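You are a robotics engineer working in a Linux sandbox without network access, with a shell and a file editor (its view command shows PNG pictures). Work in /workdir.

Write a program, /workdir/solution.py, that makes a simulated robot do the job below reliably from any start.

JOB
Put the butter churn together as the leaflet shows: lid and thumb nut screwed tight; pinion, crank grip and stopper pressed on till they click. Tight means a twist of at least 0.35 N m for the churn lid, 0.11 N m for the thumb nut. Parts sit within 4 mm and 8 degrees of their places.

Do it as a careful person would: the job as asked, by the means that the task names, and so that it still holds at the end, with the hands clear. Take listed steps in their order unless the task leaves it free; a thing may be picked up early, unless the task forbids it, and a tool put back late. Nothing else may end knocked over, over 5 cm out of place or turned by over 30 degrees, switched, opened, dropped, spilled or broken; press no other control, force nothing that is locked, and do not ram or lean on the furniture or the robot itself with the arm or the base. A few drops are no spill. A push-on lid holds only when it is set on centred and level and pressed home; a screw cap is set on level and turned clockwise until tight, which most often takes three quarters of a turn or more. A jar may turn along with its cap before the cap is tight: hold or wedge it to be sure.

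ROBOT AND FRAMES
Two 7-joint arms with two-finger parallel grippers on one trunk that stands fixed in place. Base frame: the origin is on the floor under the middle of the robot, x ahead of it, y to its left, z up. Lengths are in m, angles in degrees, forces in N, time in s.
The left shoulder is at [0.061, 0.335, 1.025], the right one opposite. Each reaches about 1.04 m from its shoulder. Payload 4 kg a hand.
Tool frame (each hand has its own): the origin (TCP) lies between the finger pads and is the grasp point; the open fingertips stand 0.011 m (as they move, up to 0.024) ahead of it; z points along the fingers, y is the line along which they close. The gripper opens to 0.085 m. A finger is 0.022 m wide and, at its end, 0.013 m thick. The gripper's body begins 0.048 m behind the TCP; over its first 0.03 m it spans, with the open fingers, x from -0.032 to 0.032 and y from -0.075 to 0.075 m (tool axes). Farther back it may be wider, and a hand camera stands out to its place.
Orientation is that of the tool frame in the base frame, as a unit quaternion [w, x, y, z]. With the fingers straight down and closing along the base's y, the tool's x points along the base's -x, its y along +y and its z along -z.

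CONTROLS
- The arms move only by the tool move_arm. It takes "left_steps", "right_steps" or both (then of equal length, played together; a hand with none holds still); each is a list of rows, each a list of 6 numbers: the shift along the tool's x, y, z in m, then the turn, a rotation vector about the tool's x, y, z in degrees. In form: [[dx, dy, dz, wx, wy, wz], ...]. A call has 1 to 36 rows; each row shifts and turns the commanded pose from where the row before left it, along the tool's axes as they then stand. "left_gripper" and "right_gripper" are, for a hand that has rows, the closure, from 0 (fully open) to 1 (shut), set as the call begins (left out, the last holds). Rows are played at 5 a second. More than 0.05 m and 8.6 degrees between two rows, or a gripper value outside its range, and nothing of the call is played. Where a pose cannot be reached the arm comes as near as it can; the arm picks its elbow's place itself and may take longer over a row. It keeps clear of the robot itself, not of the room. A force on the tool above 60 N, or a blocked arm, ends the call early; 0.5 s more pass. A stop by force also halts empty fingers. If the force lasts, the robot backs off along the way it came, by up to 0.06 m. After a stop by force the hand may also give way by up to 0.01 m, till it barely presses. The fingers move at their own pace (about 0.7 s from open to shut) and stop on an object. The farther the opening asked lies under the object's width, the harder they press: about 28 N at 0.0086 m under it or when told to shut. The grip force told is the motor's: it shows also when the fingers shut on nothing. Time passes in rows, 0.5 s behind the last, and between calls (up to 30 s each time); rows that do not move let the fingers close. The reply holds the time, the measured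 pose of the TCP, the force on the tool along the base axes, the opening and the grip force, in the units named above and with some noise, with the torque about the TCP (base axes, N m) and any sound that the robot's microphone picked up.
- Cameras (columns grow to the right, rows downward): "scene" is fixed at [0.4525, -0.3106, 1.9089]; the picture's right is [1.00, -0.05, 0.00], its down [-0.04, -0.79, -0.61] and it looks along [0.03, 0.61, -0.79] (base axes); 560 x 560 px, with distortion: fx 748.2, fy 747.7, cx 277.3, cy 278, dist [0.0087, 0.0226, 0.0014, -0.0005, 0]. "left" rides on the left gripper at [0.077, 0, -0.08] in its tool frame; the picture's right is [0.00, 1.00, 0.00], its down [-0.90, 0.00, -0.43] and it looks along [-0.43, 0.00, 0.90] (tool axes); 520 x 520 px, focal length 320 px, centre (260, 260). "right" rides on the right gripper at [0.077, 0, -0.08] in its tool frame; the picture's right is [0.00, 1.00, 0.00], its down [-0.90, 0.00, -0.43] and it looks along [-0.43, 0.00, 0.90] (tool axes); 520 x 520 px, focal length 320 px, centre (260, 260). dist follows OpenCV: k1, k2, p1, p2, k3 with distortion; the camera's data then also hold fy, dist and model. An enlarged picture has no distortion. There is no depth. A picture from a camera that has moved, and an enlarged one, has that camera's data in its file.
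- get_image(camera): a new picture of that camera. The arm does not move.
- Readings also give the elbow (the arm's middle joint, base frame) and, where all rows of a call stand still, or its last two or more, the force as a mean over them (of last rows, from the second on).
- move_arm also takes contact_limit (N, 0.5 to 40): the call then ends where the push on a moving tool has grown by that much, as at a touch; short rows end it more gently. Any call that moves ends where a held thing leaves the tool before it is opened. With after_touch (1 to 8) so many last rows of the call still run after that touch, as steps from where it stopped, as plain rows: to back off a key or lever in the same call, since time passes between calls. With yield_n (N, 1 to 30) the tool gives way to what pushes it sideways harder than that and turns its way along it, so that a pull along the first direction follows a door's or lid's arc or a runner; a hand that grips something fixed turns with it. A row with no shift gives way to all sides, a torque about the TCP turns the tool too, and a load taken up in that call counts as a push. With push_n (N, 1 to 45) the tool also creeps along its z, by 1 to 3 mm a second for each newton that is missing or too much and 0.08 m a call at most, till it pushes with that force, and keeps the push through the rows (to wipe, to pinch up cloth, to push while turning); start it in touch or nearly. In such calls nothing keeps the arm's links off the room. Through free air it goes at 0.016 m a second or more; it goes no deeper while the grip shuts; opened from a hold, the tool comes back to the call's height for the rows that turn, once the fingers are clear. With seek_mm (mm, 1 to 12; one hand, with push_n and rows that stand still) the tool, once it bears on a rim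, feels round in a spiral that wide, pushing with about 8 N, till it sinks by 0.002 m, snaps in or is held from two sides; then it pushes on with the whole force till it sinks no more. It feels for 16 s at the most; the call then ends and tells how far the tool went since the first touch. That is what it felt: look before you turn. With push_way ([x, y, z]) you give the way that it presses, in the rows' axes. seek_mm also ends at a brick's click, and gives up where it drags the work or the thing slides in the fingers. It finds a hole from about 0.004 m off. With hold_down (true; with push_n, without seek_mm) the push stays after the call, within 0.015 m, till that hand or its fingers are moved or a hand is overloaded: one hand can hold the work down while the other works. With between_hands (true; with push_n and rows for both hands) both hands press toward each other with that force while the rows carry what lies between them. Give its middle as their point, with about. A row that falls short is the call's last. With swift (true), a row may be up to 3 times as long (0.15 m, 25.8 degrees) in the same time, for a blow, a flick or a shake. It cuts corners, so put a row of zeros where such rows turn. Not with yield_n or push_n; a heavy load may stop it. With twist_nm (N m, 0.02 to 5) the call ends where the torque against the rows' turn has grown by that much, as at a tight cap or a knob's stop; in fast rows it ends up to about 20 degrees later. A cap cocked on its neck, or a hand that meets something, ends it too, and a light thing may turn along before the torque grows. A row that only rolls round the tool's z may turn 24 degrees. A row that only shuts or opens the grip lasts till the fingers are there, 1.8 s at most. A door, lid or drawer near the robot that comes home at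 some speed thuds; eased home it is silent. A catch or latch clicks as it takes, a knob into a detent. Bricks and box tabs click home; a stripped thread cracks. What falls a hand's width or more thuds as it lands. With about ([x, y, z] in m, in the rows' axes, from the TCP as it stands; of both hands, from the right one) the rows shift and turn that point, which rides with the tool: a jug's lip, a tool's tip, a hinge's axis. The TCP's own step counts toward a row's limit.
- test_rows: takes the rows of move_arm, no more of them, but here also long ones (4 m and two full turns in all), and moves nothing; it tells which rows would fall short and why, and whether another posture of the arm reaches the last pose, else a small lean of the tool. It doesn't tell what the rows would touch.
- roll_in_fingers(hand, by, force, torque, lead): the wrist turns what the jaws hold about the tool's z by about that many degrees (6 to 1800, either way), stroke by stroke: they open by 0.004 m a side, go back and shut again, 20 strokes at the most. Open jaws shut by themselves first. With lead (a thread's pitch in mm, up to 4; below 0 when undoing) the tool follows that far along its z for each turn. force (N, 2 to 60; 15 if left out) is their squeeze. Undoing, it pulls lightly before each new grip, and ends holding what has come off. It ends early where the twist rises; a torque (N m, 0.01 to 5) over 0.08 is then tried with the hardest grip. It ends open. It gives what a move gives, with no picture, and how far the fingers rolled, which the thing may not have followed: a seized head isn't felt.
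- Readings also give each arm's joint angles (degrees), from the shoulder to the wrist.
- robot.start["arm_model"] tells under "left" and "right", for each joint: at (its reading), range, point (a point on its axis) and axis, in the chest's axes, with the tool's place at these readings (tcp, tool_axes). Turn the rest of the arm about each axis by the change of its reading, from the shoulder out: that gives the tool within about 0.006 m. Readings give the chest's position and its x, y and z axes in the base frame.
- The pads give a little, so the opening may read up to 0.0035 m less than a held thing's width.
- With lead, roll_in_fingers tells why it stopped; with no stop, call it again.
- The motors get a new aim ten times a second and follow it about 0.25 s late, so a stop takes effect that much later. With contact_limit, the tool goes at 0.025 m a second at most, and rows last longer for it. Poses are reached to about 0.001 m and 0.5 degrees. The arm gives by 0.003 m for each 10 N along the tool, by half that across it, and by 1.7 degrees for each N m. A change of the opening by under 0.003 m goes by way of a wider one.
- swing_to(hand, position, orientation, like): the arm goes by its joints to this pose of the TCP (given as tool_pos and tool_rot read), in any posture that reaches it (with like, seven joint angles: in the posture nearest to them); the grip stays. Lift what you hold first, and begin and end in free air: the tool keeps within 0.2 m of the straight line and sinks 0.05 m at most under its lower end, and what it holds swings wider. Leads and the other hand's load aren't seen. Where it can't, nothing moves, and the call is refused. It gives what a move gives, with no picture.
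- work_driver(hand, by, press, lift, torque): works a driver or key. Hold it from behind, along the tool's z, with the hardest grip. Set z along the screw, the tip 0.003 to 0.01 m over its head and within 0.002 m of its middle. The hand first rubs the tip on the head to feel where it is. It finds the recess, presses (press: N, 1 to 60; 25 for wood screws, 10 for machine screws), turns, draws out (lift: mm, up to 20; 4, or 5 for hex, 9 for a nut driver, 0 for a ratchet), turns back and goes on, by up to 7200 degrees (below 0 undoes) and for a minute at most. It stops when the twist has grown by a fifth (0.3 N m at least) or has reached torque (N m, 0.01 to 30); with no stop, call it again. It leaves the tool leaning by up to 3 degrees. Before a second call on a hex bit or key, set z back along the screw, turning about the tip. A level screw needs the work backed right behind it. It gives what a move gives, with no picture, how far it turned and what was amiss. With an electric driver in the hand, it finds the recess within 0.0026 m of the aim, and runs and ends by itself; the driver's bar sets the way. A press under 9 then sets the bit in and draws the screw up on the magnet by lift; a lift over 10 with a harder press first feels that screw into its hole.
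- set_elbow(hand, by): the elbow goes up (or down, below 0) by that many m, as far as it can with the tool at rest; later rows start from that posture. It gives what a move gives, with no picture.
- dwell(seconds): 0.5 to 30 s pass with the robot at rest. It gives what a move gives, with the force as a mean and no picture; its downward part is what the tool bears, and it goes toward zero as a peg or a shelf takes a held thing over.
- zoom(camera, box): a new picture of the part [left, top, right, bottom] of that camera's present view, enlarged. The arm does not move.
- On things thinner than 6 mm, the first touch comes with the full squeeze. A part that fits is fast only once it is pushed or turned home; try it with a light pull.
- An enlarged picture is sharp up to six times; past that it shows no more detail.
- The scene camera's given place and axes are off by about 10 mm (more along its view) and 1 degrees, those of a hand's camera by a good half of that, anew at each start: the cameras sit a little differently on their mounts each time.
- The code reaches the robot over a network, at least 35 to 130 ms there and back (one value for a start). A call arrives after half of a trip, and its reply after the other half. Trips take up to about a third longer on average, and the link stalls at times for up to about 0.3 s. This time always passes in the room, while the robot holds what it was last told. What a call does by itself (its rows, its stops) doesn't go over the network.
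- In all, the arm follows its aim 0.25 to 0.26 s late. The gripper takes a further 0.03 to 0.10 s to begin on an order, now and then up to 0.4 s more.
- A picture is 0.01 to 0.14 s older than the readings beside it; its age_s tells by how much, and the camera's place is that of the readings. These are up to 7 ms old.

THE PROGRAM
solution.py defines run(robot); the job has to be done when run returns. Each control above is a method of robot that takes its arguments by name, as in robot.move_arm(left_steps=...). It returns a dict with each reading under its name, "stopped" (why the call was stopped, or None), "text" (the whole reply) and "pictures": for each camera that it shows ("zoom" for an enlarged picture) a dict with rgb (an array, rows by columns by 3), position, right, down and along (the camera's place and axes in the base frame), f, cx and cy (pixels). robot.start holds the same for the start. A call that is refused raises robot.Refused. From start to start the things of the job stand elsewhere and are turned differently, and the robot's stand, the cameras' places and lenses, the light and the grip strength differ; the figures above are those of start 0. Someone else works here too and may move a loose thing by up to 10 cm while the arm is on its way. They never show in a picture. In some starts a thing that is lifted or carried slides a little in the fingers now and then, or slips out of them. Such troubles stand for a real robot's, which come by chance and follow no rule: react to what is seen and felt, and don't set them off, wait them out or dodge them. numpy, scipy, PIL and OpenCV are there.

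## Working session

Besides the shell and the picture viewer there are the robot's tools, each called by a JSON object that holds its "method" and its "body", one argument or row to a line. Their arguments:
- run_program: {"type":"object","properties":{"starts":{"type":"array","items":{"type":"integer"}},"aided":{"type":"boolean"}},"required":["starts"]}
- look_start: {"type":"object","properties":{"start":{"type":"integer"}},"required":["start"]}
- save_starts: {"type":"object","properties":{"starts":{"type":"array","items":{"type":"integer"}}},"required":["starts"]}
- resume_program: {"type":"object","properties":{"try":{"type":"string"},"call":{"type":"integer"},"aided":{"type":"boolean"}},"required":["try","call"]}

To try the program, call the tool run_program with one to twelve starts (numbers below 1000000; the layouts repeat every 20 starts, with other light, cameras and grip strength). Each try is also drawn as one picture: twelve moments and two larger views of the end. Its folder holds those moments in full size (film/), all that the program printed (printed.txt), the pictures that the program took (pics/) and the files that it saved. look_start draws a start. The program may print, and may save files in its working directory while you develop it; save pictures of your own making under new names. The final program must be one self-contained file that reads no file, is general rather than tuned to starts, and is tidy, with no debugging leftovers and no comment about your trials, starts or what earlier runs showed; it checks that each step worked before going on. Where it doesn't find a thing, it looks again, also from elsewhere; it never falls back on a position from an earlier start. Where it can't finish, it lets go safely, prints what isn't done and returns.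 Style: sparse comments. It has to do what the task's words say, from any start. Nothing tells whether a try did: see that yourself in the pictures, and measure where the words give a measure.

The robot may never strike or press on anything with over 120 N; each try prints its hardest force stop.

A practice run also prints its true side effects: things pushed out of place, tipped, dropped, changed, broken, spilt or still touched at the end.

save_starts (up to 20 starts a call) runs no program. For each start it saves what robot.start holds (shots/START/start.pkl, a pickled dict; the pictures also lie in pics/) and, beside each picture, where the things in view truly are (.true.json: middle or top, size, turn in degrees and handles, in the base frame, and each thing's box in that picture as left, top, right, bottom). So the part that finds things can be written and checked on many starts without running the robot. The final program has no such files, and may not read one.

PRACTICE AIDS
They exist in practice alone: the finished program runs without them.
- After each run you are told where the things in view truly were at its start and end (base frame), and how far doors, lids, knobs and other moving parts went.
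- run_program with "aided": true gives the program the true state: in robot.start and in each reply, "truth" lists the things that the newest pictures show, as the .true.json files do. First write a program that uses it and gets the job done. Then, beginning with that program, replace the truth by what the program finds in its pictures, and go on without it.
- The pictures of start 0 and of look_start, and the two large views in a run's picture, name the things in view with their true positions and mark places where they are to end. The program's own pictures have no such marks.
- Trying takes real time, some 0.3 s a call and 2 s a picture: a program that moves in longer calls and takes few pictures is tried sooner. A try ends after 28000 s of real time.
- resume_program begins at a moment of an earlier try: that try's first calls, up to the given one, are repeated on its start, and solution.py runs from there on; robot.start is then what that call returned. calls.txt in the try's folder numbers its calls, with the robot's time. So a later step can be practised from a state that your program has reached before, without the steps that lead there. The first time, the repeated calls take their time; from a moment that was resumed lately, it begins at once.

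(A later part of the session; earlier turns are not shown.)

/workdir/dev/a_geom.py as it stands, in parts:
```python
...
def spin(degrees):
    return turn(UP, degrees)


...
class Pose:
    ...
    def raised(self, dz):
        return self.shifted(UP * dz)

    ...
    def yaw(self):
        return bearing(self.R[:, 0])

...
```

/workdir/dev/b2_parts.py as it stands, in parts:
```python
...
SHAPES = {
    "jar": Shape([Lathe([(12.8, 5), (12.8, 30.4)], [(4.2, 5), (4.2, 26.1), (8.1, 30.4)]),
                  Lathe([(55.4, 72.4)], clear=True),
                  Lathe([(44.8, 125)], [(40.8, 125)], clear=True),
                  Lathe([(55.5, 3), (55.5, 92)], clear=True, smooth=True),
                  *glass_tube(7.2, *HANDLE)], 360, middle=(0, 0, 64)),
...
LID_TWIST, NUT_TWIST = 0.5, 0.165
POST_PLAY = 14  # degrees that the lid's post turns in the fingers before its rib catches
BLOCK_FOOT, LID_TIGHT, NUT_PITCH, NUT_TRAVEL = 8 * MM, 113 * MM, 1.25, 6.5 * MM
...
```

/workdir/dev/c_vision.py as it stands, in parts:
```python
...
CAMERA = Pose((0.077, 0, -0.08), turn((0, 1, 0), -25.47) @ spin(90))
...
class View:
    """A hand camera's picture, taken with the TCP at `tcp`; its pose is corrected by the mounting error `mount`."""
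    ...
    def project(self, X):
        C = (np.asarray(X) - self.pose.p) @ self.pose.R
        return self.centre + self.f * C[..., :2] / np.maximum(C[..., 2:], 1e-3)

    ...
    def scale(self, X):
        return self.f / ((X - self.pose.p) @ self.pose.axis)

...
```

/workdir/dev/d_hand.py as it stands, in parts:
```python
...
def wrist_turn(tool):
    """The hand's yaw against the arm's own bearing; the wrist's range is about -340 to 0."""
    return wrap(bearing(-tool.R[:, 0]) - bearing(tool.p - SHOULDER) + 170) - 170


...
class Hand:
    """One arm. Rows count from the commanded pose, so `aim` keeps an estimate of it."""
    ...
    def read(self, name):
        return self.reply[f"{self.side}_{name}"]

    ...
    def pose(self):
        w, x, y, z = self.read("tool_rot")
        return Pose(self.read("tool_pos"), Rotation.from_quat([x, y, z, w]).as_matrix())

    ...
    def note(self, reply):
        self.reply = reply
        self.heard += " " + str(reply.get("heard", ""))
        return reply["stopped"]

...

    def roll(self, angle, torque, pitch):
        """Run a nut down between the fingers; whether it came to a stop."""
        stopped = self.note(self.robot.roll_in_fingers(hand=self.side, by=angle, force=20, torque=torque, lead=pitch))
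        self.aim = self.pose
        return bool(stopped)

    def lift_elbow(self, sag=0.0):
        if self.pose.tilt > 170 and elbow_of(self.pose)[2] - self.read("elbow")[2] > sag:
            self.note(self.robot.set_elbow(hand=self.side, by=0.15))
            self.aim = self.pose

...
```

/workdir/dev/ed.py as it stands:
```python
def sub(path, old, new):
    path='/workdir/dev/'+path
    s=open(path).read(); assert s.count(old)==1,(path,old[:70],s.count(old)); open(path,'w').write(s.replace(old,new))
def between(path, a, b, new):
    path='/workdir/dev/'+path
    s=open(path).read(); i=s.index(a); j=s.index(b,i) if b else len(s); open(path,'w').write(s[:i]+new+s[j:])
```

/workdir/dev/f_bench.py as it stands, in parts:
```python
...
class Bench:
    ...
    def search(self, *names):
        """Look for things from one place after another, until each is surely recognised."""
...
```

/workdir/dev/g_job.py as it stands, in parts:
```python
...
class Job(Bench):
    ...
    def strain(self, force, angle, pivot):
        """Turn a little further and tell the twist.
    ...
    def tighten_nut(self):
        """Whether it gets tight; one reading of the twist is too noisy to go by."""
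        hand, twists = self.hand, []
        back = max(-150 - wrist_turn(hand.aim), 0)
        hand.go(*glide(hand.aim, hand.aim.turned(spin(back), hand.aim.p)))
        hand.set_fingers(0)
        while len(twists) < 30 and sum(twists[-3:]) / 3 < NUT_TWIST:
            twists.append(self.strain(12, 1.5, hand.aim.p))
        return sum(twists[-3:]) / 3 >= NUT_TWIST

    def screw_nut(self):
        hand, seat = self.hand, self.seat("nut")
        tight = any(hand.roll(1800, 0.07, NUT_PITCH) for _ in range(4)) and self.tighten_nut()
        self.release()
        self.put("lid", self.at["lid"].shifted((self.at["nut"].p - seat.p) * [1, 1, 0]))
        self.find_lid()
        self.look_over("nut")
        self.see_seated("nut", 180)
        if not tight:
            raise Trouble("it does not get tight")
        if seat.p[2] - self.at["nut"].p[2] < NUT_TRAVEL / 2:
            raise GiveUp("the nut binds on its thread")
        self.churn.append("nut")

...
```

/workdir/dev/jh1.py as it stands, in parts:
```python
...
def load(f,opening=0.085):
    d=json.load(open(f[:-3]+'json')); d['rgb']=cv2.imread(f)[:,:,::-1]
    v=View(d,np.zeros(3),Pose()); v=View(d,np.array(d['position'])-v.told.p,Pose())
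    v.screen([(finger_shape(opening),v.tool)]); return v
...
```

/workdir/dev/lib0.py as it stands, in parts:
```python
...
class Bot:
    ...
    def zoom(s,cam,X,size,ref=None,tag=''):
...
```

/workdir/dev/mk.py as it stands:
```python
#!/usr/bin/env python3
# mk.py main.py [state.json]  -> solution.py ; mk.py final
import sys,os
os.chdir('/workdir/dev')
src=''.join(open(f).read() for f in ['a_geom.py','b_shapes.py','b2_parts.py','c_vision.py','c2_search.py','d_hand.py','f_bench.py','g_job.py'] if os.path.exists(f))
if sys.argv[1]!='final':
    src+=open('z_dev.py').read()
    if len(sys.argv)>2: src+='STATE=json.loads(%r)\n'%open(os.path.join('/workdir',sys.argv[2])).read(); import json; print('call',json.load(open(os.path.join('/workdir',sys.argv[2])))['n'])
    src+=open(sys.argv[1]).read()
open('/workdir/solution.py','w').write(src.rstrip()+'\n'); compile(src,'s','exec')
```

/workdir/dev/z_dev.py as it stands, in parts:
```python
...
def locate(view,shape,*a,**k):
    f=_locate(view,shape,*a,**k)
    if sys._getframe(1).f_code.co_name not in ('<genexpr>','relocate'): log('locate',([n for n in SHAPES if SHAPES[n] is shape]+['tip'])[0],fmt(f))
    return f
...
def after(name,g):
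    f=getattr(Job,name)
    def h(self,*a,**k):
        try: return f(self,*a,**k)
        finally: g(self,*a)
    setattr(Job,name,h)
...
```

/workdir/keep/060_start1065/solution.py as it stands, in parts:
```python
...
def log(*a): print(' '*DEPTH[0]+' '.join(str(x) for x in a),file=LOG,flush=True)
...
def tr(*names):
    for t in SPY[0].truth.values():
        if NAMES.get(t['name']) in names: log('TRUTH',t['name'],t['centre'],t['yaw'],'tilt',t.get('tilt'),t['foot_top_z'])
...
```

{"method": "run_program", "body": {
  "starts": [235,236,237,238,239,240,241]
}}

```text
start 235: the program ran to its end; ended at 597 s after 282 calls; force stops 0; side effects: none; picture: runs/073_start235/film.png
truly, at the start (base frame, m): churn jar middle [0.52, 0.503, 0.802], turned -17.0 degrees; churn dasher middle [0.458, 0.659, 0.829], turned 42.0 degrees; shaft bush middle [0.344, 0.557, 0.75], turned 47.0 degrees; drive gear middle [0.372, 0.627, 0.752], turned 52.0 degrees; churn crank middle [0.616, 0.344, 0.756], turned -54.0 degrees; churn lid middle [0.753, 0.417, 0.782], turned 10.0 degrees; pinion gear middle [0.334, 0.457, 0.75], turned 41.0 degrees; thumb nut middle [0.614, 0.239, 0.751], turned 51.0 degrees; crank grip middle [0.739, 0.22, 0.762], turned 27.0 degrees; stopper middle [0.329, 0.685, 0.754], turned 81.0 degrees; dasher block middle [0.458, 0.659, 0.754], turned 42.0 degrees
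truly, at the end (base frame, m): churn jar middle [0.52, 0.508, 0.802], turned -23.0 degrees; churn dasher middle [0.545, 0.498, 0.828], turned 18.0 degrees; shaft bush middle [0.545, 0.498, 0.883], turned 24.0 degrees; drive gear middle [0.578, 0.484, 0.906], turned 28.0 degrees; churn crank middle [0.606, 0.472, 0.934], turned -23.0 degrees; churn lid middle [0.545, 0.498, 0.896], turned -23.0 degrees; pinion gear middle [0.545, 0.498, 0.904], turned 43.0 degrees; thumb nut middle [0.578, 0.484, 0.942], turned -54.0 degrees; crank grip middle [0.635, 0.461, 0.951], turned 54.0 degrees; stopper middle [0.514, 0.511, 0.885], turned 49.0 degrees; dasher block middle [0.458, 0.659, 0.754], turned 42.0 degrees
The churn is put together.

start 236: the program ran to its end; ended at 620 s after 295 calls; force stops 0; side effects: none; picture: runs/073_start236/film.png
truly, at the start (base frame, m): churn jar middle [0.513, 0.526, 0.802], turned -60.0 degrees; churn dasher middle [0.402, 0.619, 0.829], turned 49.0 degrees; shaft bush middle [0.422, 0.459, 0.75], turned 71.0 degrees; drive gear middle [0.283, 0.602, 0.752], turned 24.0 degrees; churn crank middle [0.511, 0.282, 0.756], turned -34.0 degrees; churn lid middle [0.668, 0.368, 0.782], turned -56.0 degrees; pinion gear middle [0.379, 0.423, 0.75], turned 39.0 degrees; thumb nut middle [0.664, 0.237, 0.751], turned 66.0 degrees; crank grip middle [0.638, 0.162, 0.762], turned 82.0 degrees; stopper middle [0.36, 0.702, 0.754], turned 63.0 degrees; dasher block middle [0.402, 0.619, 0.754], turned 49.0 degrees
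truly, at the end (base frame, m): churn jar middle [0.522, 0.523, 0.802], turned -74.0 degrees; churn dasher middle [0.529, 0.497, 0.828], turned 14.0 degrees; shaft bush middle [0.529, 0.497, 0.883], turned 29.0 degrees; drive gear middle [0.541, 0.464, 0.906], turned -39.0 degrees; churn crank middle [0.551, 0.435, 0.934], turned -72.0 degrees; churn lid middle [0.529, 0.497, 0.896], turned -71.0 degrees; pinion gear middle [0.529, 0.497, 0.904], turned 5.0 degrees; thumb nut middle [0.541, 0.463, 0.942], turned -32.0 degrees; crank grip middle [0.56, 0.405, 0.951], turned 110.0 degrees; stopper middle [0.519, 0.53, 0.885], turned -17.0 degrees; dasher block middle [0.402, 0.619, 0.754], turned 49.0 degrees
The churn is put together.

start 237: the program ran to its end; ended at 659 s after 341 calls; force stops 0; side effects: none; picture: runs/073_start237/film.png
truly, at the start (base frame, m): churn jar middle [0.579, 0.514, 0.802], turned -51.0 degrees; churn dasher middle [0.457, 0.612, 0.829], turned 77.0 degrees; shaft bush middle [0.388, 0.464, 0.75], turned 43.0 degrees; drive gear middle [0.292, 0.626, 0.752], turned 31.0 degrees; churn crank middle [0.444, 0.4, 0.756], turned -39.0 degrees; churn lid middle [0.682, 0.381, 0.782], turned -36.0 degrees; pinion gear middle [0.36, 0.656, 0.75], turned 61.0 degrees; thumb nut middle [0.659, 0.268, 0.751], turned 62.0 degrees; crank grip middle [0.701, 0.159, 0.762], turned 50.0 degrees; stopper middle [0.396, 0.722, 0.754], turned 50.0 degrees; dasher block middle [0.457, 0.612, 0.754], turned 77.0 degrees
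truly, at the end (base frame, m): churn jar middle [0.599, 0.524, 0.802], turned -72.0 degrees; churn dasher middle [0.608, 0.499, 0.828], turned 46.0 degrees; shaft bush middle [0.608, 0.499, 0.883], turned 3.0 degrees; drive gear middle [0.62, 0.465, 0.906], turned -34.0 degrees; churn crank middle [0.631, 0.436, 0.934], turned -69.0 degrees; churn lid middle [0.607, 0.498, 0.896], turned -70.0 degrees; pinion gear middle [0.608, 0.499, 0.904], turned -4.0 degrees; thumb nut middle [0.62, 0.464, 0.942], turned -65.0 degrees; crank grip middle [0.641, 0.407, 0.951], turned 79.0 degrees; stopper middle [0.596, 0.53, 0.885], turned -30.0 degrees; dasher block middle [0.457, 0.612, 0.754], turned 77.0 degrees
The churn is put together.

start 238: the program ran to its end; ended at 647 s after 329 calls; force stops 0; side effects: none; picture: runs/073_start238/film.png
truly, at the start (base frame, m): churn jar middle [0.548, 0.502, 0.802], turned -38.0 degrees; churn dasher middle [0.384, 0.6, 0.829], turned 65.0 degrees; shaft bush middle [0.407, 0.444, 0.75], turned 12.0 degrees; drive gear middle [0.226, 0.617, 0.752], turned 68.0 degrees; churn crank middle [0.483, 0.377, 0.756], turned -32.0 degrees; churn lid middle [0.699, 0.403, 0.782], turned -30.0 degrees; pinion gear middle [0.302, 0.521, 0.75], turned 12.0 degrees; thumb nut middle [0.664, 0.303, 0.751], turned 52.0 degrees; crank grip middle [0.574, 0.263, 0.762], turned 67.0 degrees; stopper middle [0.409, 0.691, 0.754], turned 70.0 degrees; dasher block middle [0.384, 0.6, 0.754], turned 65.0 degrees
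truly, at the end (base frame, m): churn jar middle [0.553, 0.504, 0.802], turned -42.0 degrees; churn dasher middle [0.573, 0.486, 0.828], turned 38.0 degrees; shaft bush middle [0.573, 0.486, 0.883], turned 1.0 degrees; drive gear middle [0.599, 0.462, 0.906], turned 22.0 degrees; churn crank middle [0.623, 0.442, 0.934], turned -41.0 degrees; churn lid middle [0.573, 0.486, 0.896], turned -42.0 degrees; pinion gear middle [0.573, 0.486, 0.904], turned -12.0 degrees; thumb nut middle [0.6, 0.462, 0.942], turned -63.0 degrees; crank grip middle [0.646, 0.422, 0.951], turned 84.0 degrees; stopper middle [0.548, 0.509, 0.885], turned 19.0 degrees; dasher block middle [0.384, 0.6, 0.754], turned 65.0 degrees
The churn is put together.

start 239: the program ran to its end; ended at 689 s after 344 calls; force stops 0; side effects: none; picture: runs/073_start239/film.png
truly, at the start (base frame, m): churn jar middle [0.53, 0.545, 0.802], turned -56.0 degrees; churn dasher middle [0.457, 0.681, 0.829], turned 34.0 degrees; shaft bush middle [0.399, 0.464, 0.75], turned 71.0 degrees; drive gear middle [0.253, 0.634, 0.752], turned 75.0 degrees; churn crank middle [0.512, 0.306, 0.756], turned -54.0 degrees; churn lid middle [0.693, 0.347, 0.782], turned -12.0 degrees; pinion gear middle [0.382, 0.541, 0.75], turned 78.0 degrees; thumb nut middle [0.594, 0.26, 0.751], turned 48.0 degrees; crank grip middle [0.66, 0.181, 0.762], turned 16.0 degrees; stopper middle [0.317, 0.674, 0.754], turned 66.0 degrees; dasher block middle [0.457, 0.681, 0.754], turned 34.0 degrees
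truly, at the end (base frame, m): churn jar middle [0.529, 0.541, 0.802], turned -54.0 degrees; churn dasher middle [0.545, 0.519, 0.828], turned 15.0 degrees; shaft bush middle [0.545, 0.519, 0.883], turned 41.0 degrees; drive gear middle [0.563, 0.489, 0.906], turned 20.0 degrees; churn crank middle [0.579, 0.463, 0.934], turned -60.0 degrees; churn lid middle [0.545, 0.519, 0.896], turned -58.0 degrees; pinion gear middle [0.545, 0.519, 0.904], turned 44.0 degrees; thumb nut middle [0.564, 0.489, 0.942], turned -50.0 degrees; crank grip middle [0.594, 0.436, 0.951], turned 61.0 degrees; stopper middle [0.527, 0.548, 0.885], turned -2.0 degrees
The churn is put together.

start 240: the program ran to its end; ended at 756 s after 359 calls; force stops 0; side effects: none; picture: runs/073_start240/film.png
truly, at the start (base frame, m): churn jar middle [0.559, 0.545, 0.802], turned -41.0 degrees; churn dasher middle [0.431, 0.673, 0.829], turned 10.0 degrees; shaft bush middle [0.323, 0.51, 0.75], turned 50.0 degrees; drive gear middle [0.275, 0.688, 0.752], turned 51.0 degrees; churn crank middle [0.519, 0.332, 0.756], turned -53.0 degrees; churn lid middle [0.679, 0.374, 0.782], turned -22.0 degrees; pinion gear middle [0.406, 0.561, 0.75], turned 73.0 degrees; thumb nut middle [0.602, 0.255, 0.751], turned 55.0 degrees; crank grip middle [0.802, 0.265, 0.762], turned 57.0 degrees; stopper middle [0.377, 0.773, 0.754], turned 35.0 degrees; dasher block middle [0.431, 0.673, 0.754], turned 10.0 degrees; churn leaflet middle [0.736, 0.722, 0.873], turned -66.0 degrees
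truly, at the end (base frame, m): churn jar middle [0.561, 0.544, 0.802], turned -45.0 degrees; churn dasher middle [0.58, 0.525, 0.828], turned -15.0 degrees; shaft bush middle [0.58, 0.525, 0.883], turned -142.0 degrees; drive gear middle [0.606, 0.501, 0.906], turned 6.0 degrees; churn crank middle [0.63, 0.481, 0.934], turned -40.0 degrees; churn lid middle [0.58, 0.525, 0.896], turned -42.0 degrees; pinion gear middle [0.58, 0.525, 0.904], turned 29.0 degrees; thumb nut middle [0.607, 0.501, 0.942], turned -51.0 degrees; crank grip middle [0.653, 0.461, 0.951], turned 65.0 degrees; stopper middle [0.555, 0.548, 0.885], turned -16.0 degrees; dasher block middle [0.431, 0.673, 0.754], turned 10.0 degrees
The churn is put together.

start 241: the program ran to its end; ended at 658 s after 343 calls; force stops 0; side effects: none; picture: runs/073_start241/film.png
truly, at the start (base frame, m): churn jar middle [0.516, 0.508, 0.802], turned -27.0 degrees; churn dasher middle [0.478, 0.706, 0.829], turned 63.0 degrees; shaft bush middle [0.437, 0.431, 0.75], turned 46.0 degrees; drive gear middle [0.308, 0.642, 0.752], turned 51.0 degrees; churn crank middle [0.533, 0.284, 0.756], turned -44.0 degrees; churn lid middle [0.701, 0.391, 0.782], turned -45.0 degrees; pinion gear middle [0.339, 0.543, 0.75], turned 77.0 degrees; thumb nut middle [0.651, 0.267, 0.751], turned 40.0 degrees; crank grip middle [0.79, 0.261, 0.762], turned 10.0 degrees; stopper middle [0.451, 0.785, 0.754], turned 11.0 degrees; dasher block middle [0.478, 0.706, 0.754], turned 63.0 degrees
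truly, at the end (base frame, m): churn jar middle [0.518, 0.506, 0.802], turned -27.0 degrees; churn dasher middle [0.541, 0.494, 0.828], turned 42.0 degrees; shaft bush middle [0.541, 0.494, 0.883], turned 54.0 degrees; drive gear middle [0.573, 0.478, 0.906], turned 13.0 degrees; churn crank middle [0.601, 0.464, 0.934], turned -27.0 degrees; churn lid middle [0.541, 0.494, 0.896], turned -26.0 degrees; pinion gear middle [0.541, 0.494, 0.904], turned 66.0 degrees; thumb nut middle [0.574, 0.478, 0.942], turned -60.0 degrees; crank grip middle [0.628, 0.45, 0.951], turned 31.0 degrees; stopper middle [0.511, 0.509, 0.885], turned -25.0 degrees
The churn is put together.
```

```bash
cd /workdir; cat > /tmp/yaws.py <<'EOF'
import sys,glob,json,re,numpy as np
for r in sys.argv[1:]:
    calls=[l.split() for l in open(f'/workdir/runs/{r}/calls.txt')]
    print(r, 'rolls at', [(c[0],c[1]) for c in calls if len(c)>3 and c[3]=='roll_in_fingers'])
    fs=sorted(glob.glob(f'/workdir/runs/{r}/pics/*'))
    print(len(fs), [f.split('/')[-1] for f in fs[-6:]])
EOF
python3 /tmp/yaws.py 073_start236 073_start237; ls runs/073_start237/film
```

```text
073_start236 rolls at [('228', '426.7'), ('229', '506.6')]
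256 ['327_zoom.json', '327_zoom.png', '329_zoom.json', '329_zoom.png', '334_zoom.json', '334_zoom.png']
073_start237 rolls at [('257', '438.9'), ('258', '498.6'), ('259', '525.3')]
280 ['370_zoom.json', '370_zoom.png', '373_zoom.json', '373_zoom.png', '382_zoom.json', '382_zoom.png']
00_0s.png
01_21s.png
02_54s.png
03_82s.png
04_106s.png
05_140s.png
06_186s.png
07_238s.png
08_299s.png
09_370s.png
10_559s.png
11_659s.png
```

View /workdir/runs/073_start237/film.png

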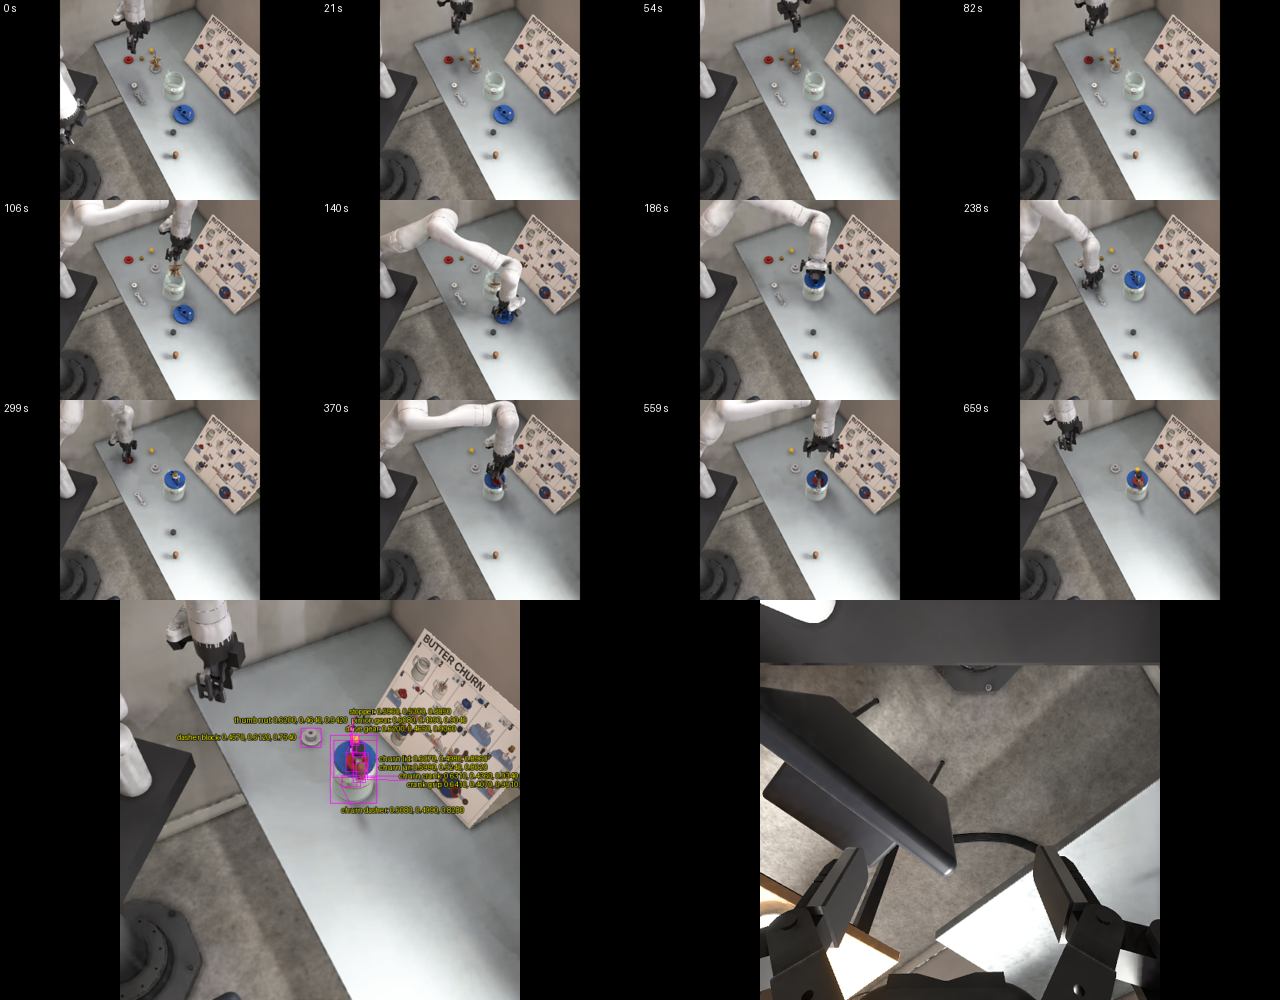

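```bash
cd /workdir && cat > /tmp/yaws.py <<'EOF'
import sys,glob,json,numpy as np
sys.path.insert(0,'/workdir'); import solution as S
from PIL import Image
r=sys.argv[1]; x,y,yaw=map(float,sys.argv[2:5]); lo=int(sys.argv[5])
calls={int(l.split()[0]):l.split()[1] for l in open(f'/workdir/runs/{r}/calls.txt') if l.split()[0].isdigit()}
for f in sorted(glob.glob(f'/workdir/runs/{r}/pics/*zoom.json')):
    n=int(f.split('/')[-1][:3])
    if n<lo: continue
    d=json.load(open(f)); d=d.get('camera',d) if isinstance(d.get('camera'),dict) else d
    pic=dict(d); pic['rgb']=np.array(Image.open(f[:-4]+'png').convert('RGB'))
    axes=np.column_stack([d[k] for k in('right','down','along')]); R=axes@S.CAMERA.R.T
    v=S.View(pic,np.array(d['position'])-R@S.CAMERA.p,S.Pose())
    p=S.Pose((x,y,0.8535),S.spin(yaw)); u=v.project(p.raised(0.02).p)
    if not (np.all(u>v.size*0.25) and np.all(u<v.size*0.75)) or v.scale(p.p)*0.1>v.size[0]*1.1: continue
    fit=S.locate(v,S.SHAPES['lid'],[p],0.015,S.ON_TABLE,30)
    if fit.score>0.3: print(n,'%.0f,%.0f yaw %.0f s %.2f'%(*(fit.pose.p[:2]*1e3),fit.pose.yaw,fit.score))
EOF
python3 /tmp/yaws.py 073_start237 0.602 0.497 -60 140; sed -n '250,285p' runs/073_start237/calls.txt | tr '\n' ';'; echo; python3 /tmp/yaws.py 073_start236 0.528 0.499 -66 110; sed -n '222,250p' runs/073_start236/calls.txt | tr '\n' ';'
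```

```text
146 594,510 yaw -42 s 0.31
183 592,488 yaw -50 s 0.44
195 592,488 yaw -50 s 0.47
218 593,488 yaw -50 s 0.45
241 593,488 yaw -50 s 0.46
264 592,490 yaw -49 s 0.39
285 593,489 yaw -49 s 0.42
314 604,492 yaw -73 s 0.52
317 602,497 yaw -70 s 0.47
320 605,493 yaw -71 s 0.41
323 606,493 yaw -69 s 0.40
333 605,493 yaw -71 s 0.42
346 603,494 yaw -70 s 0.40
369 603,497 yaw -69 s 0.41
373 602,496 yaw -69 s 0.39
250 366.1 s zoom;251 366.5 s zoom;252 367.9 s move_arm;253 367.9 s zoom;254 370.1 s move_arm;255 371.7 s move_arm;256 373.2 s move_arm;257 438.9 s roll_in_fingers;258 498.6 s roll_in_fingers;259 525.3 s roll_in_fingers;260 530.2 s move_arm;261 531.2 s move_arm;262 532.5 s move_arm;263 533.9 s move_arm;264 535.3 s move_arm;265 536.6 s move_arm;266 538.0 s move_arm;267 539.3 s move_arm;268 540.8 s move_arm;269 542.1 s move_arm;270 543.5 s move_arm;271 545.0 s move_arm;272 546.0 s move_arm;273 547.2 s move_arm;274 552.7 s move_arm;275 552.8 s zoom;276 559.3 s move_arm;277 559.3 s zoom;278 565.4 s move_arm;279 566.4 s move_arm;280 566.4 s zoom;281 566.9 s zoom;282 568.5 s move_arm;283 568.6 s zoom;284 569.0 s zoom;285 573.7 s move_arm;
127 544,491 yaw -46 s 0.34
162 525,507 yaw -66 s 0.58
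172 523,505 yaw -66 s 0.46
194 524,505 yaw -67 s 0.53
214 523,505 yaw -66 s 0.56
235 525,506 yaw -67 s 0.47
256 522,502 yaw -66 s 0.51
279 520,496 yaw -73 s 0.57
282 520,496 yaw -71 s 0.46
285 520,496 yaw -71 s 0.44
286 520,496 yaw -71 s 0.53
294 520,496 yaw -71 s 0.45
305 521,500 yaw -71 s 0.49
326 525,503 yaw -71 s 0.49
329 526,506 yaw -71 s 0.42
222 354.3 s zoom;223 355.9 s move_arm;224 356.1 s zoom;225 358.6 s move_arm;226 360.2 s move_arm;227 361.9 s move_arm;228 426.7 s roll_in_fingers;229 506.6 s roll_in_fingers;230 511.3 s move_arm;231 512.3 s move_arm;232 513.8 s move_arm;233 515.2 s move_arm;234 516.6 s move_arm;235 518.1 s move_arm;236 519.5 s move_arm;237 521.0 s move_arm;238 522.6 s move_arm;239 523.6 s move_arm;240 524.9 s move_arm;241 530.5 s move_arm;242 530.6 s zoom;243 534.6 s move_arm;244 534.8 s zoom;245 535.2 s zoom;246 536.8 s move_arm;247 537.0 s zoom;248 537.4 s zoom;249 542.2 s move_arm;250 545.4 s move_arm;
```

```bash
cd /workdir && cat > /tmp/nutstat.py <<'EOF'
import glob,re,sys
w=lambda a:(a+180)%360-180
for f in sorted(glob.glob('/workdir/runs/0[4-9][0-9]_start*/log.txt')):
    if int(f.split('/')[3][:3])<int(sys.argv[1]): continue
    L=open(f).read().split('\n')
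    jars=[(i,float(re.search(r'\] (-?[\d.]+) tilt',l).group(1))) for i,l in enumerate(L) if 'TRUTH churn jar' in l]
    idx=[i for i,l in enumerate(L) if l.startswith('> fasten nut')]
    if not idx: continue
    i0=idx[0]
    before=[y for i,y in jars if i<i0]; after=[y for i,y in jars if i>i0]
    if not after: continue
    out=[];tw=[]
    for l in L[i0:i0+60]:
        if 'roll_in' in l: out.append(re.search(r'(\d+) degrees',l).group(1) if re.search(r'(\d+) degrees',l) else '?')
        if 'push_n: 12' in l: tw.append(re.search(r'Tz (-?[\d.]+)',l).group(1).replace('0.','.'))
        if 'TRUTH' in l: break
    print(f.split('/')[3], '%.0f'%w(after[0]-before[-1]), '/'.join(out), ' '.join(tw))
EOF
python3 /tmp/nutstat.py 55; grep -h -A22 "^> fasten nut" runs/064_start1031/log.txt | cut -c1-420 | head -14
```

```text
055_start131 -5 ?/?/? .1 .09 .16 .16 .17 .21
055_start201 -1 ?/? .11 .1 .12 .14 .15 .13 .18 .16 .22
055_start214 -1 ?/? .06 .11 .15 .13 .16 .18 .15 .2
055_start218 -2 ?/? .06 .11 .09 .14 .15 .17 .12 .13 .16 .18 .21
055_start219 -3 ?/?/? .06 .06 .08 .15 .14 .18 .2
055_start60 -2 ?/?/? .08 .1 .13 .12 .12 .15 .16 .22
060_start1016 -2 ?/? .06 .11 .07 .11 .12 .12 .15 .14 .15 .16 .06 .04 .14 .21 .18
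060_start1028 -3 ?/?/? .1 .11 .15 .11 .19 .18 .1 .2 .15 .17
060_start1034 -5 ?/? .09 .11 .15 .13 .16 .16 .15 .14 .2 .19
060_start1035 -2 ?/? .09 .01 .04 .04 .07 .07 .16 .14 .12 .18 .13 .2
060_start1044 -7 ?/? .1 .12 .12 .12 .17 .15 .15 .13 .22
060_start1083 -1 ?/? .12 .11 .12 .18 .12 .16 .18 .05 .19 .2 .14
062_start1065 -3 ?/?/? .13 .11 .13 .15 .13 .17 .17 .19
063_start1007 -2 ?/? .09 .12 .16 .13 .18 .17 .15
063_start1025 -3 ?/?/? .06 .14 .13 .12 .16 .21 .14
063_start1029 -1 ?/?/? .04 .08 .08 .1 .14 .2 .16
063_start1043 -3 ?/?/? .15 .13 .12 .13 .15 .18 .18
064_start1020 0 ?/? .07 .11 .06 .13 .11 .11 .14 .15 .03 .1 .1 -.04 .04 .1 .16 .15 .17 .17 .13 .2
064_start1025 -1 ?/? .11 .11 .15 .15 .16 .14 .19 .18
064_start1031 -2 ?/?/? .05 .15 .18 .18
064_start1052 2 ?/? .06 .12 .2 .21
064_start1099 -3 ?/? .08 .11 .12 .14 .18 .19
068_start1016 -4 ?/?/? .08 .05 .1 .13 .14 .17 .12 .18 .17 .15
068_start1028 0 ?/? .17 .17 .21
068_start1038 -5 ?/? .15 .12 .14 .16 .15 .19
068_start1057 -4 ?/?/? .1 .11 .13 .09 .15 .15 .15 .15 .18 .16 .19
068_start1086 -1 ?/? .09 .14 .11 .12 .1 .14 .12 .11 .15 .15 .16 .13 .18 .17 .15
068_start1089 -3 ?/? .11 .14 .18 .19
068_start231 -2 ?/? .09 .12 .17 .17 .19
069_start300 -2 ?/? .1 .13 .08 .12 .09 .14 .17 .16 .19
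069_start301 -2 ?/? .07 .11 .12 .17 .14 .15 .2 .18
069_start302 -2 ?/?/? .08 .07 .13 .15 .14 .15 .14 .17 .19
069_start303 -6 ?/? .07 .11 .15 .14 .13 .15 .14 .21
069_start304 -1 ?/?/? .05 .1 .16 .14 .14 .17 .21
069_start305 -3 ?/? .03 .08 .1 .07 .14 .12 .13 .15 .16 .16 .1 .15 .2 .2
069_start306 -1 ?/? .09 .08 .09 .16 .13 .16 .18 .14 .18
069_start307 -1 ?/? .08 .12 .17 .14 .15 .16 .17 .2
> fasten nut
 #285 t604.6 roll_in_fingers {hand: left, by: 1800, force: 20, torque: 0.07, lead: 1.25} (630.5,472.2,969.8 yaw 23.3 tilt 0.4) F [-0.5, -0.2, 0.0] Tz 0.02 w 0.0407 q7 156.3 el [0.32, 0.48, 1.32] fingers rolled: 1030.0 strokes: 6
 #286 t665.8 roll_in_fingers {hand: left, by: 1800, force: 20, torque: 0.07, lead: 1.25} (628.4,471.0,968.4 yaw 13.6 tilt 0.8) F [-0.7, 0.2, -0.2] Tz 0.04 w 0.0407 q7 165.8 el [0.32, 0.49, 1.32] fingers rolled: 730.0 strokes: 5
 #287 t691.3 roll_in_fingers {hand: left, by: 1800, force: 20, torque: 0.07, lead: 1.25} (628.1,469.1,968.5 yaw 93.3 tilt 0.8) F [-1.0, -0.1, 0.3] Tz 0.02 w 0.0407 q7 93.5 el [0.32, 0.44, 1.33] fingers rolled: 135.0 strokes: 3 stopped: the twist at the wrist rose to the torque asked for
 #288 t695.9 move_arm {steps: 20} (628.0,468.8,968.2 yaw -136.9 tilt 1.1) F [-0.1, -0.4, -0.3] Tz 0.0 w 0.0407 q7 -24.2 el [0.33, 0.37, 1.35]
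 #289 t696.9 move_arm {steps: 1, gripper: 1.0} (627.0,469.8,968.2 yaw -136.8 tilt 0.9) F [-2.0, 1.1, 0.3] Tz 0.03 w 0.0276 q7 -24.2 el [0.33, 0.37, 1.34]
 #290 t698.3 move_arm {steps: 4, push_n: 12.0} (627.3,470.2,968.2 yaw -138.2 tilt 1.2) F [-3.9, 1.4, 13.1] Tz 0.05 w 0.0276 q7 -22.8 el [0.33, 0.38, 1.34]
 #291 t699.7 move_arm {steps: 4, push_n: 12.0} (626.9,471.1,968.1 yaw -139.4 tilt 1.2) F [-2.9, 1.6, 12.0] Tz 0.15 w 0.0276 q7 -21.6 el [0.33, 0.38, 1.35]
 #292 t701.1 move_arm {steps: 4, push_n: 12.0} (626.7,471.2,968.1 yaw -141.0 tilt 1.4) F [-0.3, 0.0, 12.9] Tz 0.18 w 0.0276 q7 -20.1 el [0.32, 0.38, 1.35]
 #293 t702.5 move_arm {steps: 4, push_n: 12.0} (626.6,471.2,968.1 yaw -142.1 tilt 1.6) F [-0.4, 2.3, 12.1] Tz 0.18 w 0.0276 q7 -19.1 el [0.32, 0.38, 1.35]
 #294 t704.1 move_arm {steps: 5, push_n: 1.0} (626.5,470.9,968.1 yaw -142.5 tilt 1.4) F [2.4, 1.2, 0.7] Tz -0.02 w 0.0276 q7 -18.7 el [0.33, 0.38, 1.35]
 #295 t705.5 move_arm {steps: 1, gripper: 0.534} (625.0,470.0,966.8 yaw -142.5 tilt 1.0) F [-1.0, -0.3, 0.3] Tz -0.01 w 0.04 q7 -18.7 el [0.33, 0.38, 1.35]
 > find_lid
  #296 t706.7 move_arm {steps: 3} (625.0,470.0,982.2 yaw -142.5 tilt 1.0) F [0.8, -0.3, -0.6] Tz -0.01 w 0.04 q7 -18.9 el [0.32, 0.38, 1.35]
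```

```bash
cd /workdir && python3 - <<'EOF'
import glob,re
w=lambda a:(a+180)%360-180
rows=[]
for f in sorted(glob.glob('/workdir/runs/0[4-9][0-9]_start*/log.txt')):
    if int(f.split('/')[3][:3])<43: continue
    L=open(f).read().split('\n')
    jars=[(i,float(re.search(r'\] (-?[\d.]+) tilt',l).group(1))) for i,l in enumerate(L) if 'TRUTH churn jar' in l]
    idx=[i for i,l in enumerate(L) if l.startswith('> fasten nut')]
    if not idx: continue
    i0=idx[0]
    before=[y for i,y in jars if i<i0]; after=[y for i,y in jars if i>i0]
    if not after: continue
    out=[]
    for l in L[i0:i0+60]:
        if 'roll_in' in l:
            m=re.search(r'\(([-\d.]+),([-\d.]+),([-\d.]+) yaw.*rolled: ([\d.]+) strokes: (\d+)',l); out.append((float(m.group(4)),int(m.group(5)),float(m.group(1)),float(m.group(2)),float(m.group(3))))
        if 'TRUTH' in l: break
    m=re.search(r'\(([-\d.]+),([-\d.]+),([-\d.]+) yaw',[l for l in L[i0-4:i0] if '#' in l][-1]); x,y,z=map(float,m.groups())
    rows.append((f.split('/')[3][:3]+'_'+f.split('/')[3][9:],w(after[0]-before[-1]),sum(o[0] for o in out),' '.join('%d/%d'%o[:2] for o in out),'d %.1f %.1f %.1f'%(out[-1][2]-x,out[-1][3]-y,out[-1][4]-z)))
for r in rows: print('%s %.0f tot %.0f  %s  %s'%r)
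EOF
```

```text
043_106 -1 tot 1898  1030/6 750/5 118/3  d -1.3 -1.2 -5.6
043_123 -3 tot 1900  1030/6 750/5 120/3  d -1.8 -2.9 -5.7
043_126 -2 tot 1899  1030/6 750/5 119/3  d -0.9 -1.5 -6.2
043_57 -6 tot 1894  1030/6 720/5 144/3  d -3.1 -3.4 -5.6
043_69 -6 tot 1902  1030/6 872/7  d -0.3 -0.4 -4.9
043_77 -3 tot 1902  1030/6 872/7  d -0.8 -3.5 -5.1
043_83 -1 tot 1899  1030/6 750/5 119/3  d 0.9 -3.2 -6.6
045_201 -5 tot 1906  1030/6 876/7  d 1.5 -1.7 -5.7
046_108 -1 tot 1892  1030/6 862/7  d 1.8 0.1 -5.0
046_109 0 tot 1900  1030/6 750/5 120/3  d 0.4 -0.6 -5.3
046_111 -1 tot 1892  1030/6 862/7  d -1.0 -0.6 -5.4
046_112 -2 tot 1909  1030/6 760/5 119/3  d -1.0 -1.8 -7.0
047_107 -1 tot 1902  1030/6 872/7  d 1.2 -1.4 -5.3
047_113 -2 tot 1911  1030/6 881/7  d -1.8 -1.5 -3.6
047_114 -4 tot 1903  1030/6 730/5 143/3  d 0.0 -5.2 -4.7
047_115 -2 tot 1896  1030/6 770/5 96/3  d 1.0 -2.3 -4.8
047_118 -3 tot 1882  1020/6 862/7  d 0.5 -3.3 -4.4
047_119 -3 tot 1911  1030/6 881/7  d -1.5 -3.9 -6.0
048_120 -4 tot 1901  1030/6 871/7  d -3.1 -5.1 -2.9
048_121 -1 tot 1897  1030/6 867/7  d 2.2 -1.6 -3.7
048_122 -3 tot 1910  1030/6 760/5 120/3  d -3.4 -3.1 -4.8
048_127 -3 tot 1902  1030/6 872/7  d 1.3 -3.2 -4.2
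048_128 -6 tot 1903  1030/6 730/5 143/3  d -2.1 -3.5 -6.3
048_129 -2 tot 1901  1030/6 871/7  d -2.0 -0.7 -5.7
048_130 0 tot 1902  1030/6 872/7  d -1.0 -0.2 -3.2
048_131 -5 tot 1893  1030/6 720/5 143/3  d -2.9 -4.3 -0.9
051_219 -1 tot 1914  1030/6 740/5 144/3  d -0.8 -1.2 -5.8
055_131 -5 tot 1904  1030/6 730/5 144/3  d -2.7 -3.7 -3.9
055_201 -1 tot 1912  1030/6 882/7  d 2.1 -2.3 -5.5
055_214 -1 tot 1902  1030/6 872/7  d 0.2 -1.0 -3.1
055_218 -2 tot 1901  1030/6 871/7  d 1.0 -2.5 -5.2
055_219 -3 tot 1913  1030/6 740/5 143/3  d -2.4 -2.0 -4.6
055_60 -2 tot 1903  1030/6 730/5 143/3  d -1.3 -2.9 -2.9
060_1016 -2 tot 1896  1030/6 866/7  d -1.9 -2.1 -4.8
060_1028 -3 tot 1903  1030/6 730/5 143/3  d 0.9 -2.7 -4.6
060_1034 -5 tot 1902  1030/6 872/7  d -3.0 -5.0 -4.0
060_1035 -2 tot 1911  1030/6 881/7  d -2.0 -3.6 -5.4
060_1044 -7 tot 1901  1030/6 871/7  d -0.4 -7.7 -5.1
060_1083 -1 tot 1896  1030/6 866/7  d -0.5 0.0 -4.7
062_1065 -3 tot 1901  1030/6 720/5 151/3  d -1.2 -3.5 -3.8
063_1007 -2 tot 1902  1030/6 872/7  d -1.1 -2.7 -4.2
063_1025 -3 tot 1894  1030/6 720/5 144/3  d -3.0 -0.7 -4.1
063_1029 -1 tot 1903  1030/6 730/5 143/3  d -1.6 -0.8 -4.6
063_1043 -3 tot 1910  1030/6 760/5 120/3  d -2.9 -3.9 -5.6
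064_1020 0 tot 1902  1030/6 872/7  d 0.2 0.3 -4.8
064_1025 -1 tot 1892  1030/6 862/7  d -0.6 -0.3 -4.0
064_1031 -2 tot 1895  1030/6 730/5 135/3  d -3.8 -3.3 -2.7
064_1052 2 tot 1896  1030/6 866/7  d -1.6 -1.4 -7.6
064_1099 -3 tot 1912  1030/6 882/7  d -3.5 -2.7 -2.6
068_1016 -4 tot 1900  1030/6 750/5 120/3  d -1.8 -1.8 -4.9
068_1028 0 tot 1901  1030/6 871/7  d -1.6 -4.6 -5.4
068_1038 -5 tot 1911  1030/6 881/7  d -1.4 -5.1 -4.8
068_1057 -4 tot 1903  1030/6 730/5 143/3  d -1.4 -3.8 -4.6
068_1086 -1 tot 1896  1030/6 866/7  d -1.1 -0.4 -5.3
068_1089 -3 tot 1896  1030/6 866/7  d -2.3 -3.1 -5.4
068_231 -2 tot 1901  1030/6 871/7  d -1.3 -1.8 -4.6
069_300 -2 tot 1892  1030/6 862/7  d -2.3 -4.2 -6.5
069_301 -2 tot 1911  1030/6 881/7  d -2.4 -2.5 -5.6
069_302 -2 tot 1899  1030/6 750/5 119/3  d -1.5 -1.6 -6.4
069_303 -6 tot 1896  1030/6 866/7  d -5.2 -0.2 -4.6
069_304 -1 tot 1893  1030/6 720/5 143/3  d 1.6 -1.4 -3.4
069_305 -3 tot 1891  1030/6 861/7  d -0.2 -4.0 -5.6
069_306 -1 tot 1896  1030/6 866/7  d 0.0 -1.0 -3.4
069_307 -1 tot 1902  1030/6 872/7  d -0.4 -1.6 -5.7
```

```bash
cd /workdir && rm -rf runs/073*/pics && python3 - <<'EOF'
exec(open('/workdir/dev/ed.py').read())
between('d_hand.py','    def roll(self','    def lift_elbow','''    def roll(self, angle, torque, pitch):
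        """Run a nut down between the fingers, by that angle or until it comes to a stop."""
        for _ in range(5):
            if angle < 6 or self.note(self.robot.roll_in_fingers(hand=self.side, by=min(angle, 1800), force=20,
                                                                 torque=torque, lead=pitch)):
                break
            angle -= self.reply["fingers rolled"]
        self.aim = self.pose

''')
sub('b2_parts.py',"POST_PLAY = 14","NUT_RUN = 1850  # degrees that the nut runs freely on its thread\nPOST_PLAY = 14")
sub('g_job.py','''        while len(twists) < 30 and sum(twists[-3:]) / 3 < NUT_TWIST:
            twists.append(self.strain(12, 1.5, hand.aim.p))
''','''        while len(twists) < 45 and wrist_turn(hand.aim) > -275 and sum(twists[-3:]) / 3 < NUT_TWIST:
            twists.append(self.strain(12, 1.5 if max(twists[-2:], default=1) > 0.06 else 4.5, hand.aim.p))
''')
sub('g_job.py','''        hand, seat = self.hand, self.seat("nut")
        tight = any(hand.roll(1800, 0.07, NUT_PITCH) for _ in range(4)) and self.tighten_nut()
''','''        """Rolling does not press the jar down, so it ends before the nut bears."""
        seat = self.seat("nut")
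        self.hand.roll(NUT_RUN, 0.07, NUT_PITCH)
        tight = self.tighten_nut()
''')
EOF
grep -n "fingers rolled" -r dev/*.py runs/*/printed.txt | grep -v "^dev/d_hand" | head -5; grep -n "def wrist_turn" -A4 dev/d_hand.py
cat > dev/e23.py <<'EOF'
_roll=Hand.roll
def roll(self,*a):
    try: _roll(self,*a)
    finally:
        log('KEYS',[k for k in self.reply if not k.startswith(('left','right'))]); r=self.reply; self.robot.get_image(camera='scene'); tr('jar','nut')
Hand.roll=roll
EOF
python3 dev/mk.py e23.py
```

```text
dev/nut.py:11:            m=re.search(r'fingers rolled: ([\d.]+) strokes: (\d+)',l)
85:def wrist_turn(tool):
86-    """The hand's yaw against the arm's own bearing; the wrist's range is about -340 to 0."""
87-    return wrap(bearing(-tool.R[:, 0]) - bearing(tool.p - SHOULDER) + 170) - 170
88-
89-
```

{"method": "run_program", "body": {
  "starts": [237,201],
  "aided": true
}}

```text
start 237: the program ran to its end; ended at 680 s after 366 calls; force stops 0; side effects: none; picture: runs/074_start237/film.png
truly, at the start (base frame, m): churn jar middle [0.579, 0.514, 0.802], turned -51.0 degrees; churn dasher middle [0.457, 0.612, 0.829], turned 77.0 degrees; shaft bush middle [0.388, 0.464, 0.75], turned 43.0 degrees; drive gear middle [0.292, 0.626, 0.752], turned 31.0 degrees; churn crank middle [0.444, 0.4, 0.756], turned -39.0 degrees; churn lid middle [0.682, 0.381, 0.782], turned -36.0 degrees; pinion gear middle [0.36, 0.656, 0.75], turned 61.0 degrees; thumb nut middle [0.659, 0.268, 0.751], turned 62.0 degrees; crank grip middle [0.701, 0.159, 0.762], turned 50.0 degrees; stopper middle [0.396, 0.722, 0.754], turned 50.0 degrees; dasher block middle [0.457, 0.612, 0.754], turned 77.0 degrees
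truly, at the end (base frame, m): churn jar middle [0.58, 0.514, 0.802], turned -54.0 degrees; churn dasher middle [0.596, 0.492, 0.828], turned 64.0 degrees; shaft bush middle [0.596, 0.492, 0.883], turned 31.0 degrees; drive gear middle [0.617, 0.464, 0.906], turned -15.0 degrees; churn crank middle [0.636, 0.439, 0.934], turned -53.0 degrees; churn lid middle [0.596, 0.493, 0.896], turned -53.0 degrees; pinion gear middle [0.596, 0.492, 0.904], turned 8.0 degrees; thumb nut middle [0.618, 0.464, 0.942], turned -76.0 degrees; crank grip middle [0.654, 0.415, 0.951], turned 76.0 degrees; stopper middle [0.576, 0.52, 0.885], turned -14.0 degrees; dasher block middle [0.457, 0.612, 0.754], turned 77.0 degrees
The churn is put together.
nut@247:T the fingers missed it; nut@250:T it is not where it was

start 201: the program ran to its end; ended at 618 s after 301 calls; force stops 0; side effects: none; picture: runs/074_start201/film.png
truly, at the start (base frame, m): churn jar middle [0.516, 0.508, 0.802], turned -27.0 degrees; churn dasher middle [0.478, 0.706, 0.829], turned 63.0 degrees; shaft bush middle [0.437, 0.431, 0.75], turned 46.0 degrees; drive gear middle [0.307, 0.642, 0.752], turned 51.0 degrees; churn crank middle [0.533, 0.284, 0.756], turned -44.0 degrees; churn lid middle [0.701, 0.392, 0.782], turned -45.0 degrees; pinion gear middle [0.339, 0.543, 0.75], turned 77.0 degrees; thumb nut middle [0.651, 0.267, 0.751], turned 40.0 degrees; crank grip middle [0.79, 0.261, 0.762], turned 11.0 degrees; stopper middle [0.451, 0.785, 0.754], turned 11.0 degrees; dasher block middle [0.478, 0.706, 0.754], turned 63.0 degrees; churn leaflet middle [0.769, 0.737, 0.873], turned -41.0 degrees
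truly, at the end (base frame, m): churn jar middle [0.517, 0.507, 0.802], turned -32.0 degrees; churn dasher middle [0.54, 0.493, 0.828], turned 37.0 degrees; shaft bush middle [0.54, 0.493, 0.883], turned 26.0 degrees; drive gear middle [0.57, 0.475, 0.906], turned 10.0 degrees; churn crank middle [0.597, 0.459, 0.934], turned -31.0 degrees; churn lid middle [0.54, 0.493, 0.896], turned -31.0 degrees; pinion gear middle [0.54, 0.493, 0.904], turned 61.0 degrees; thumb nut middle [0.571, 0.474, 0.942], turned -62.0 degrees; crank grip middle [0.623, 0.443, 0.951], turned 26.0 degrees; stopper middle [0.511, 0.51, 0.885], turned -29.0 degrees
The churn is put together.
```

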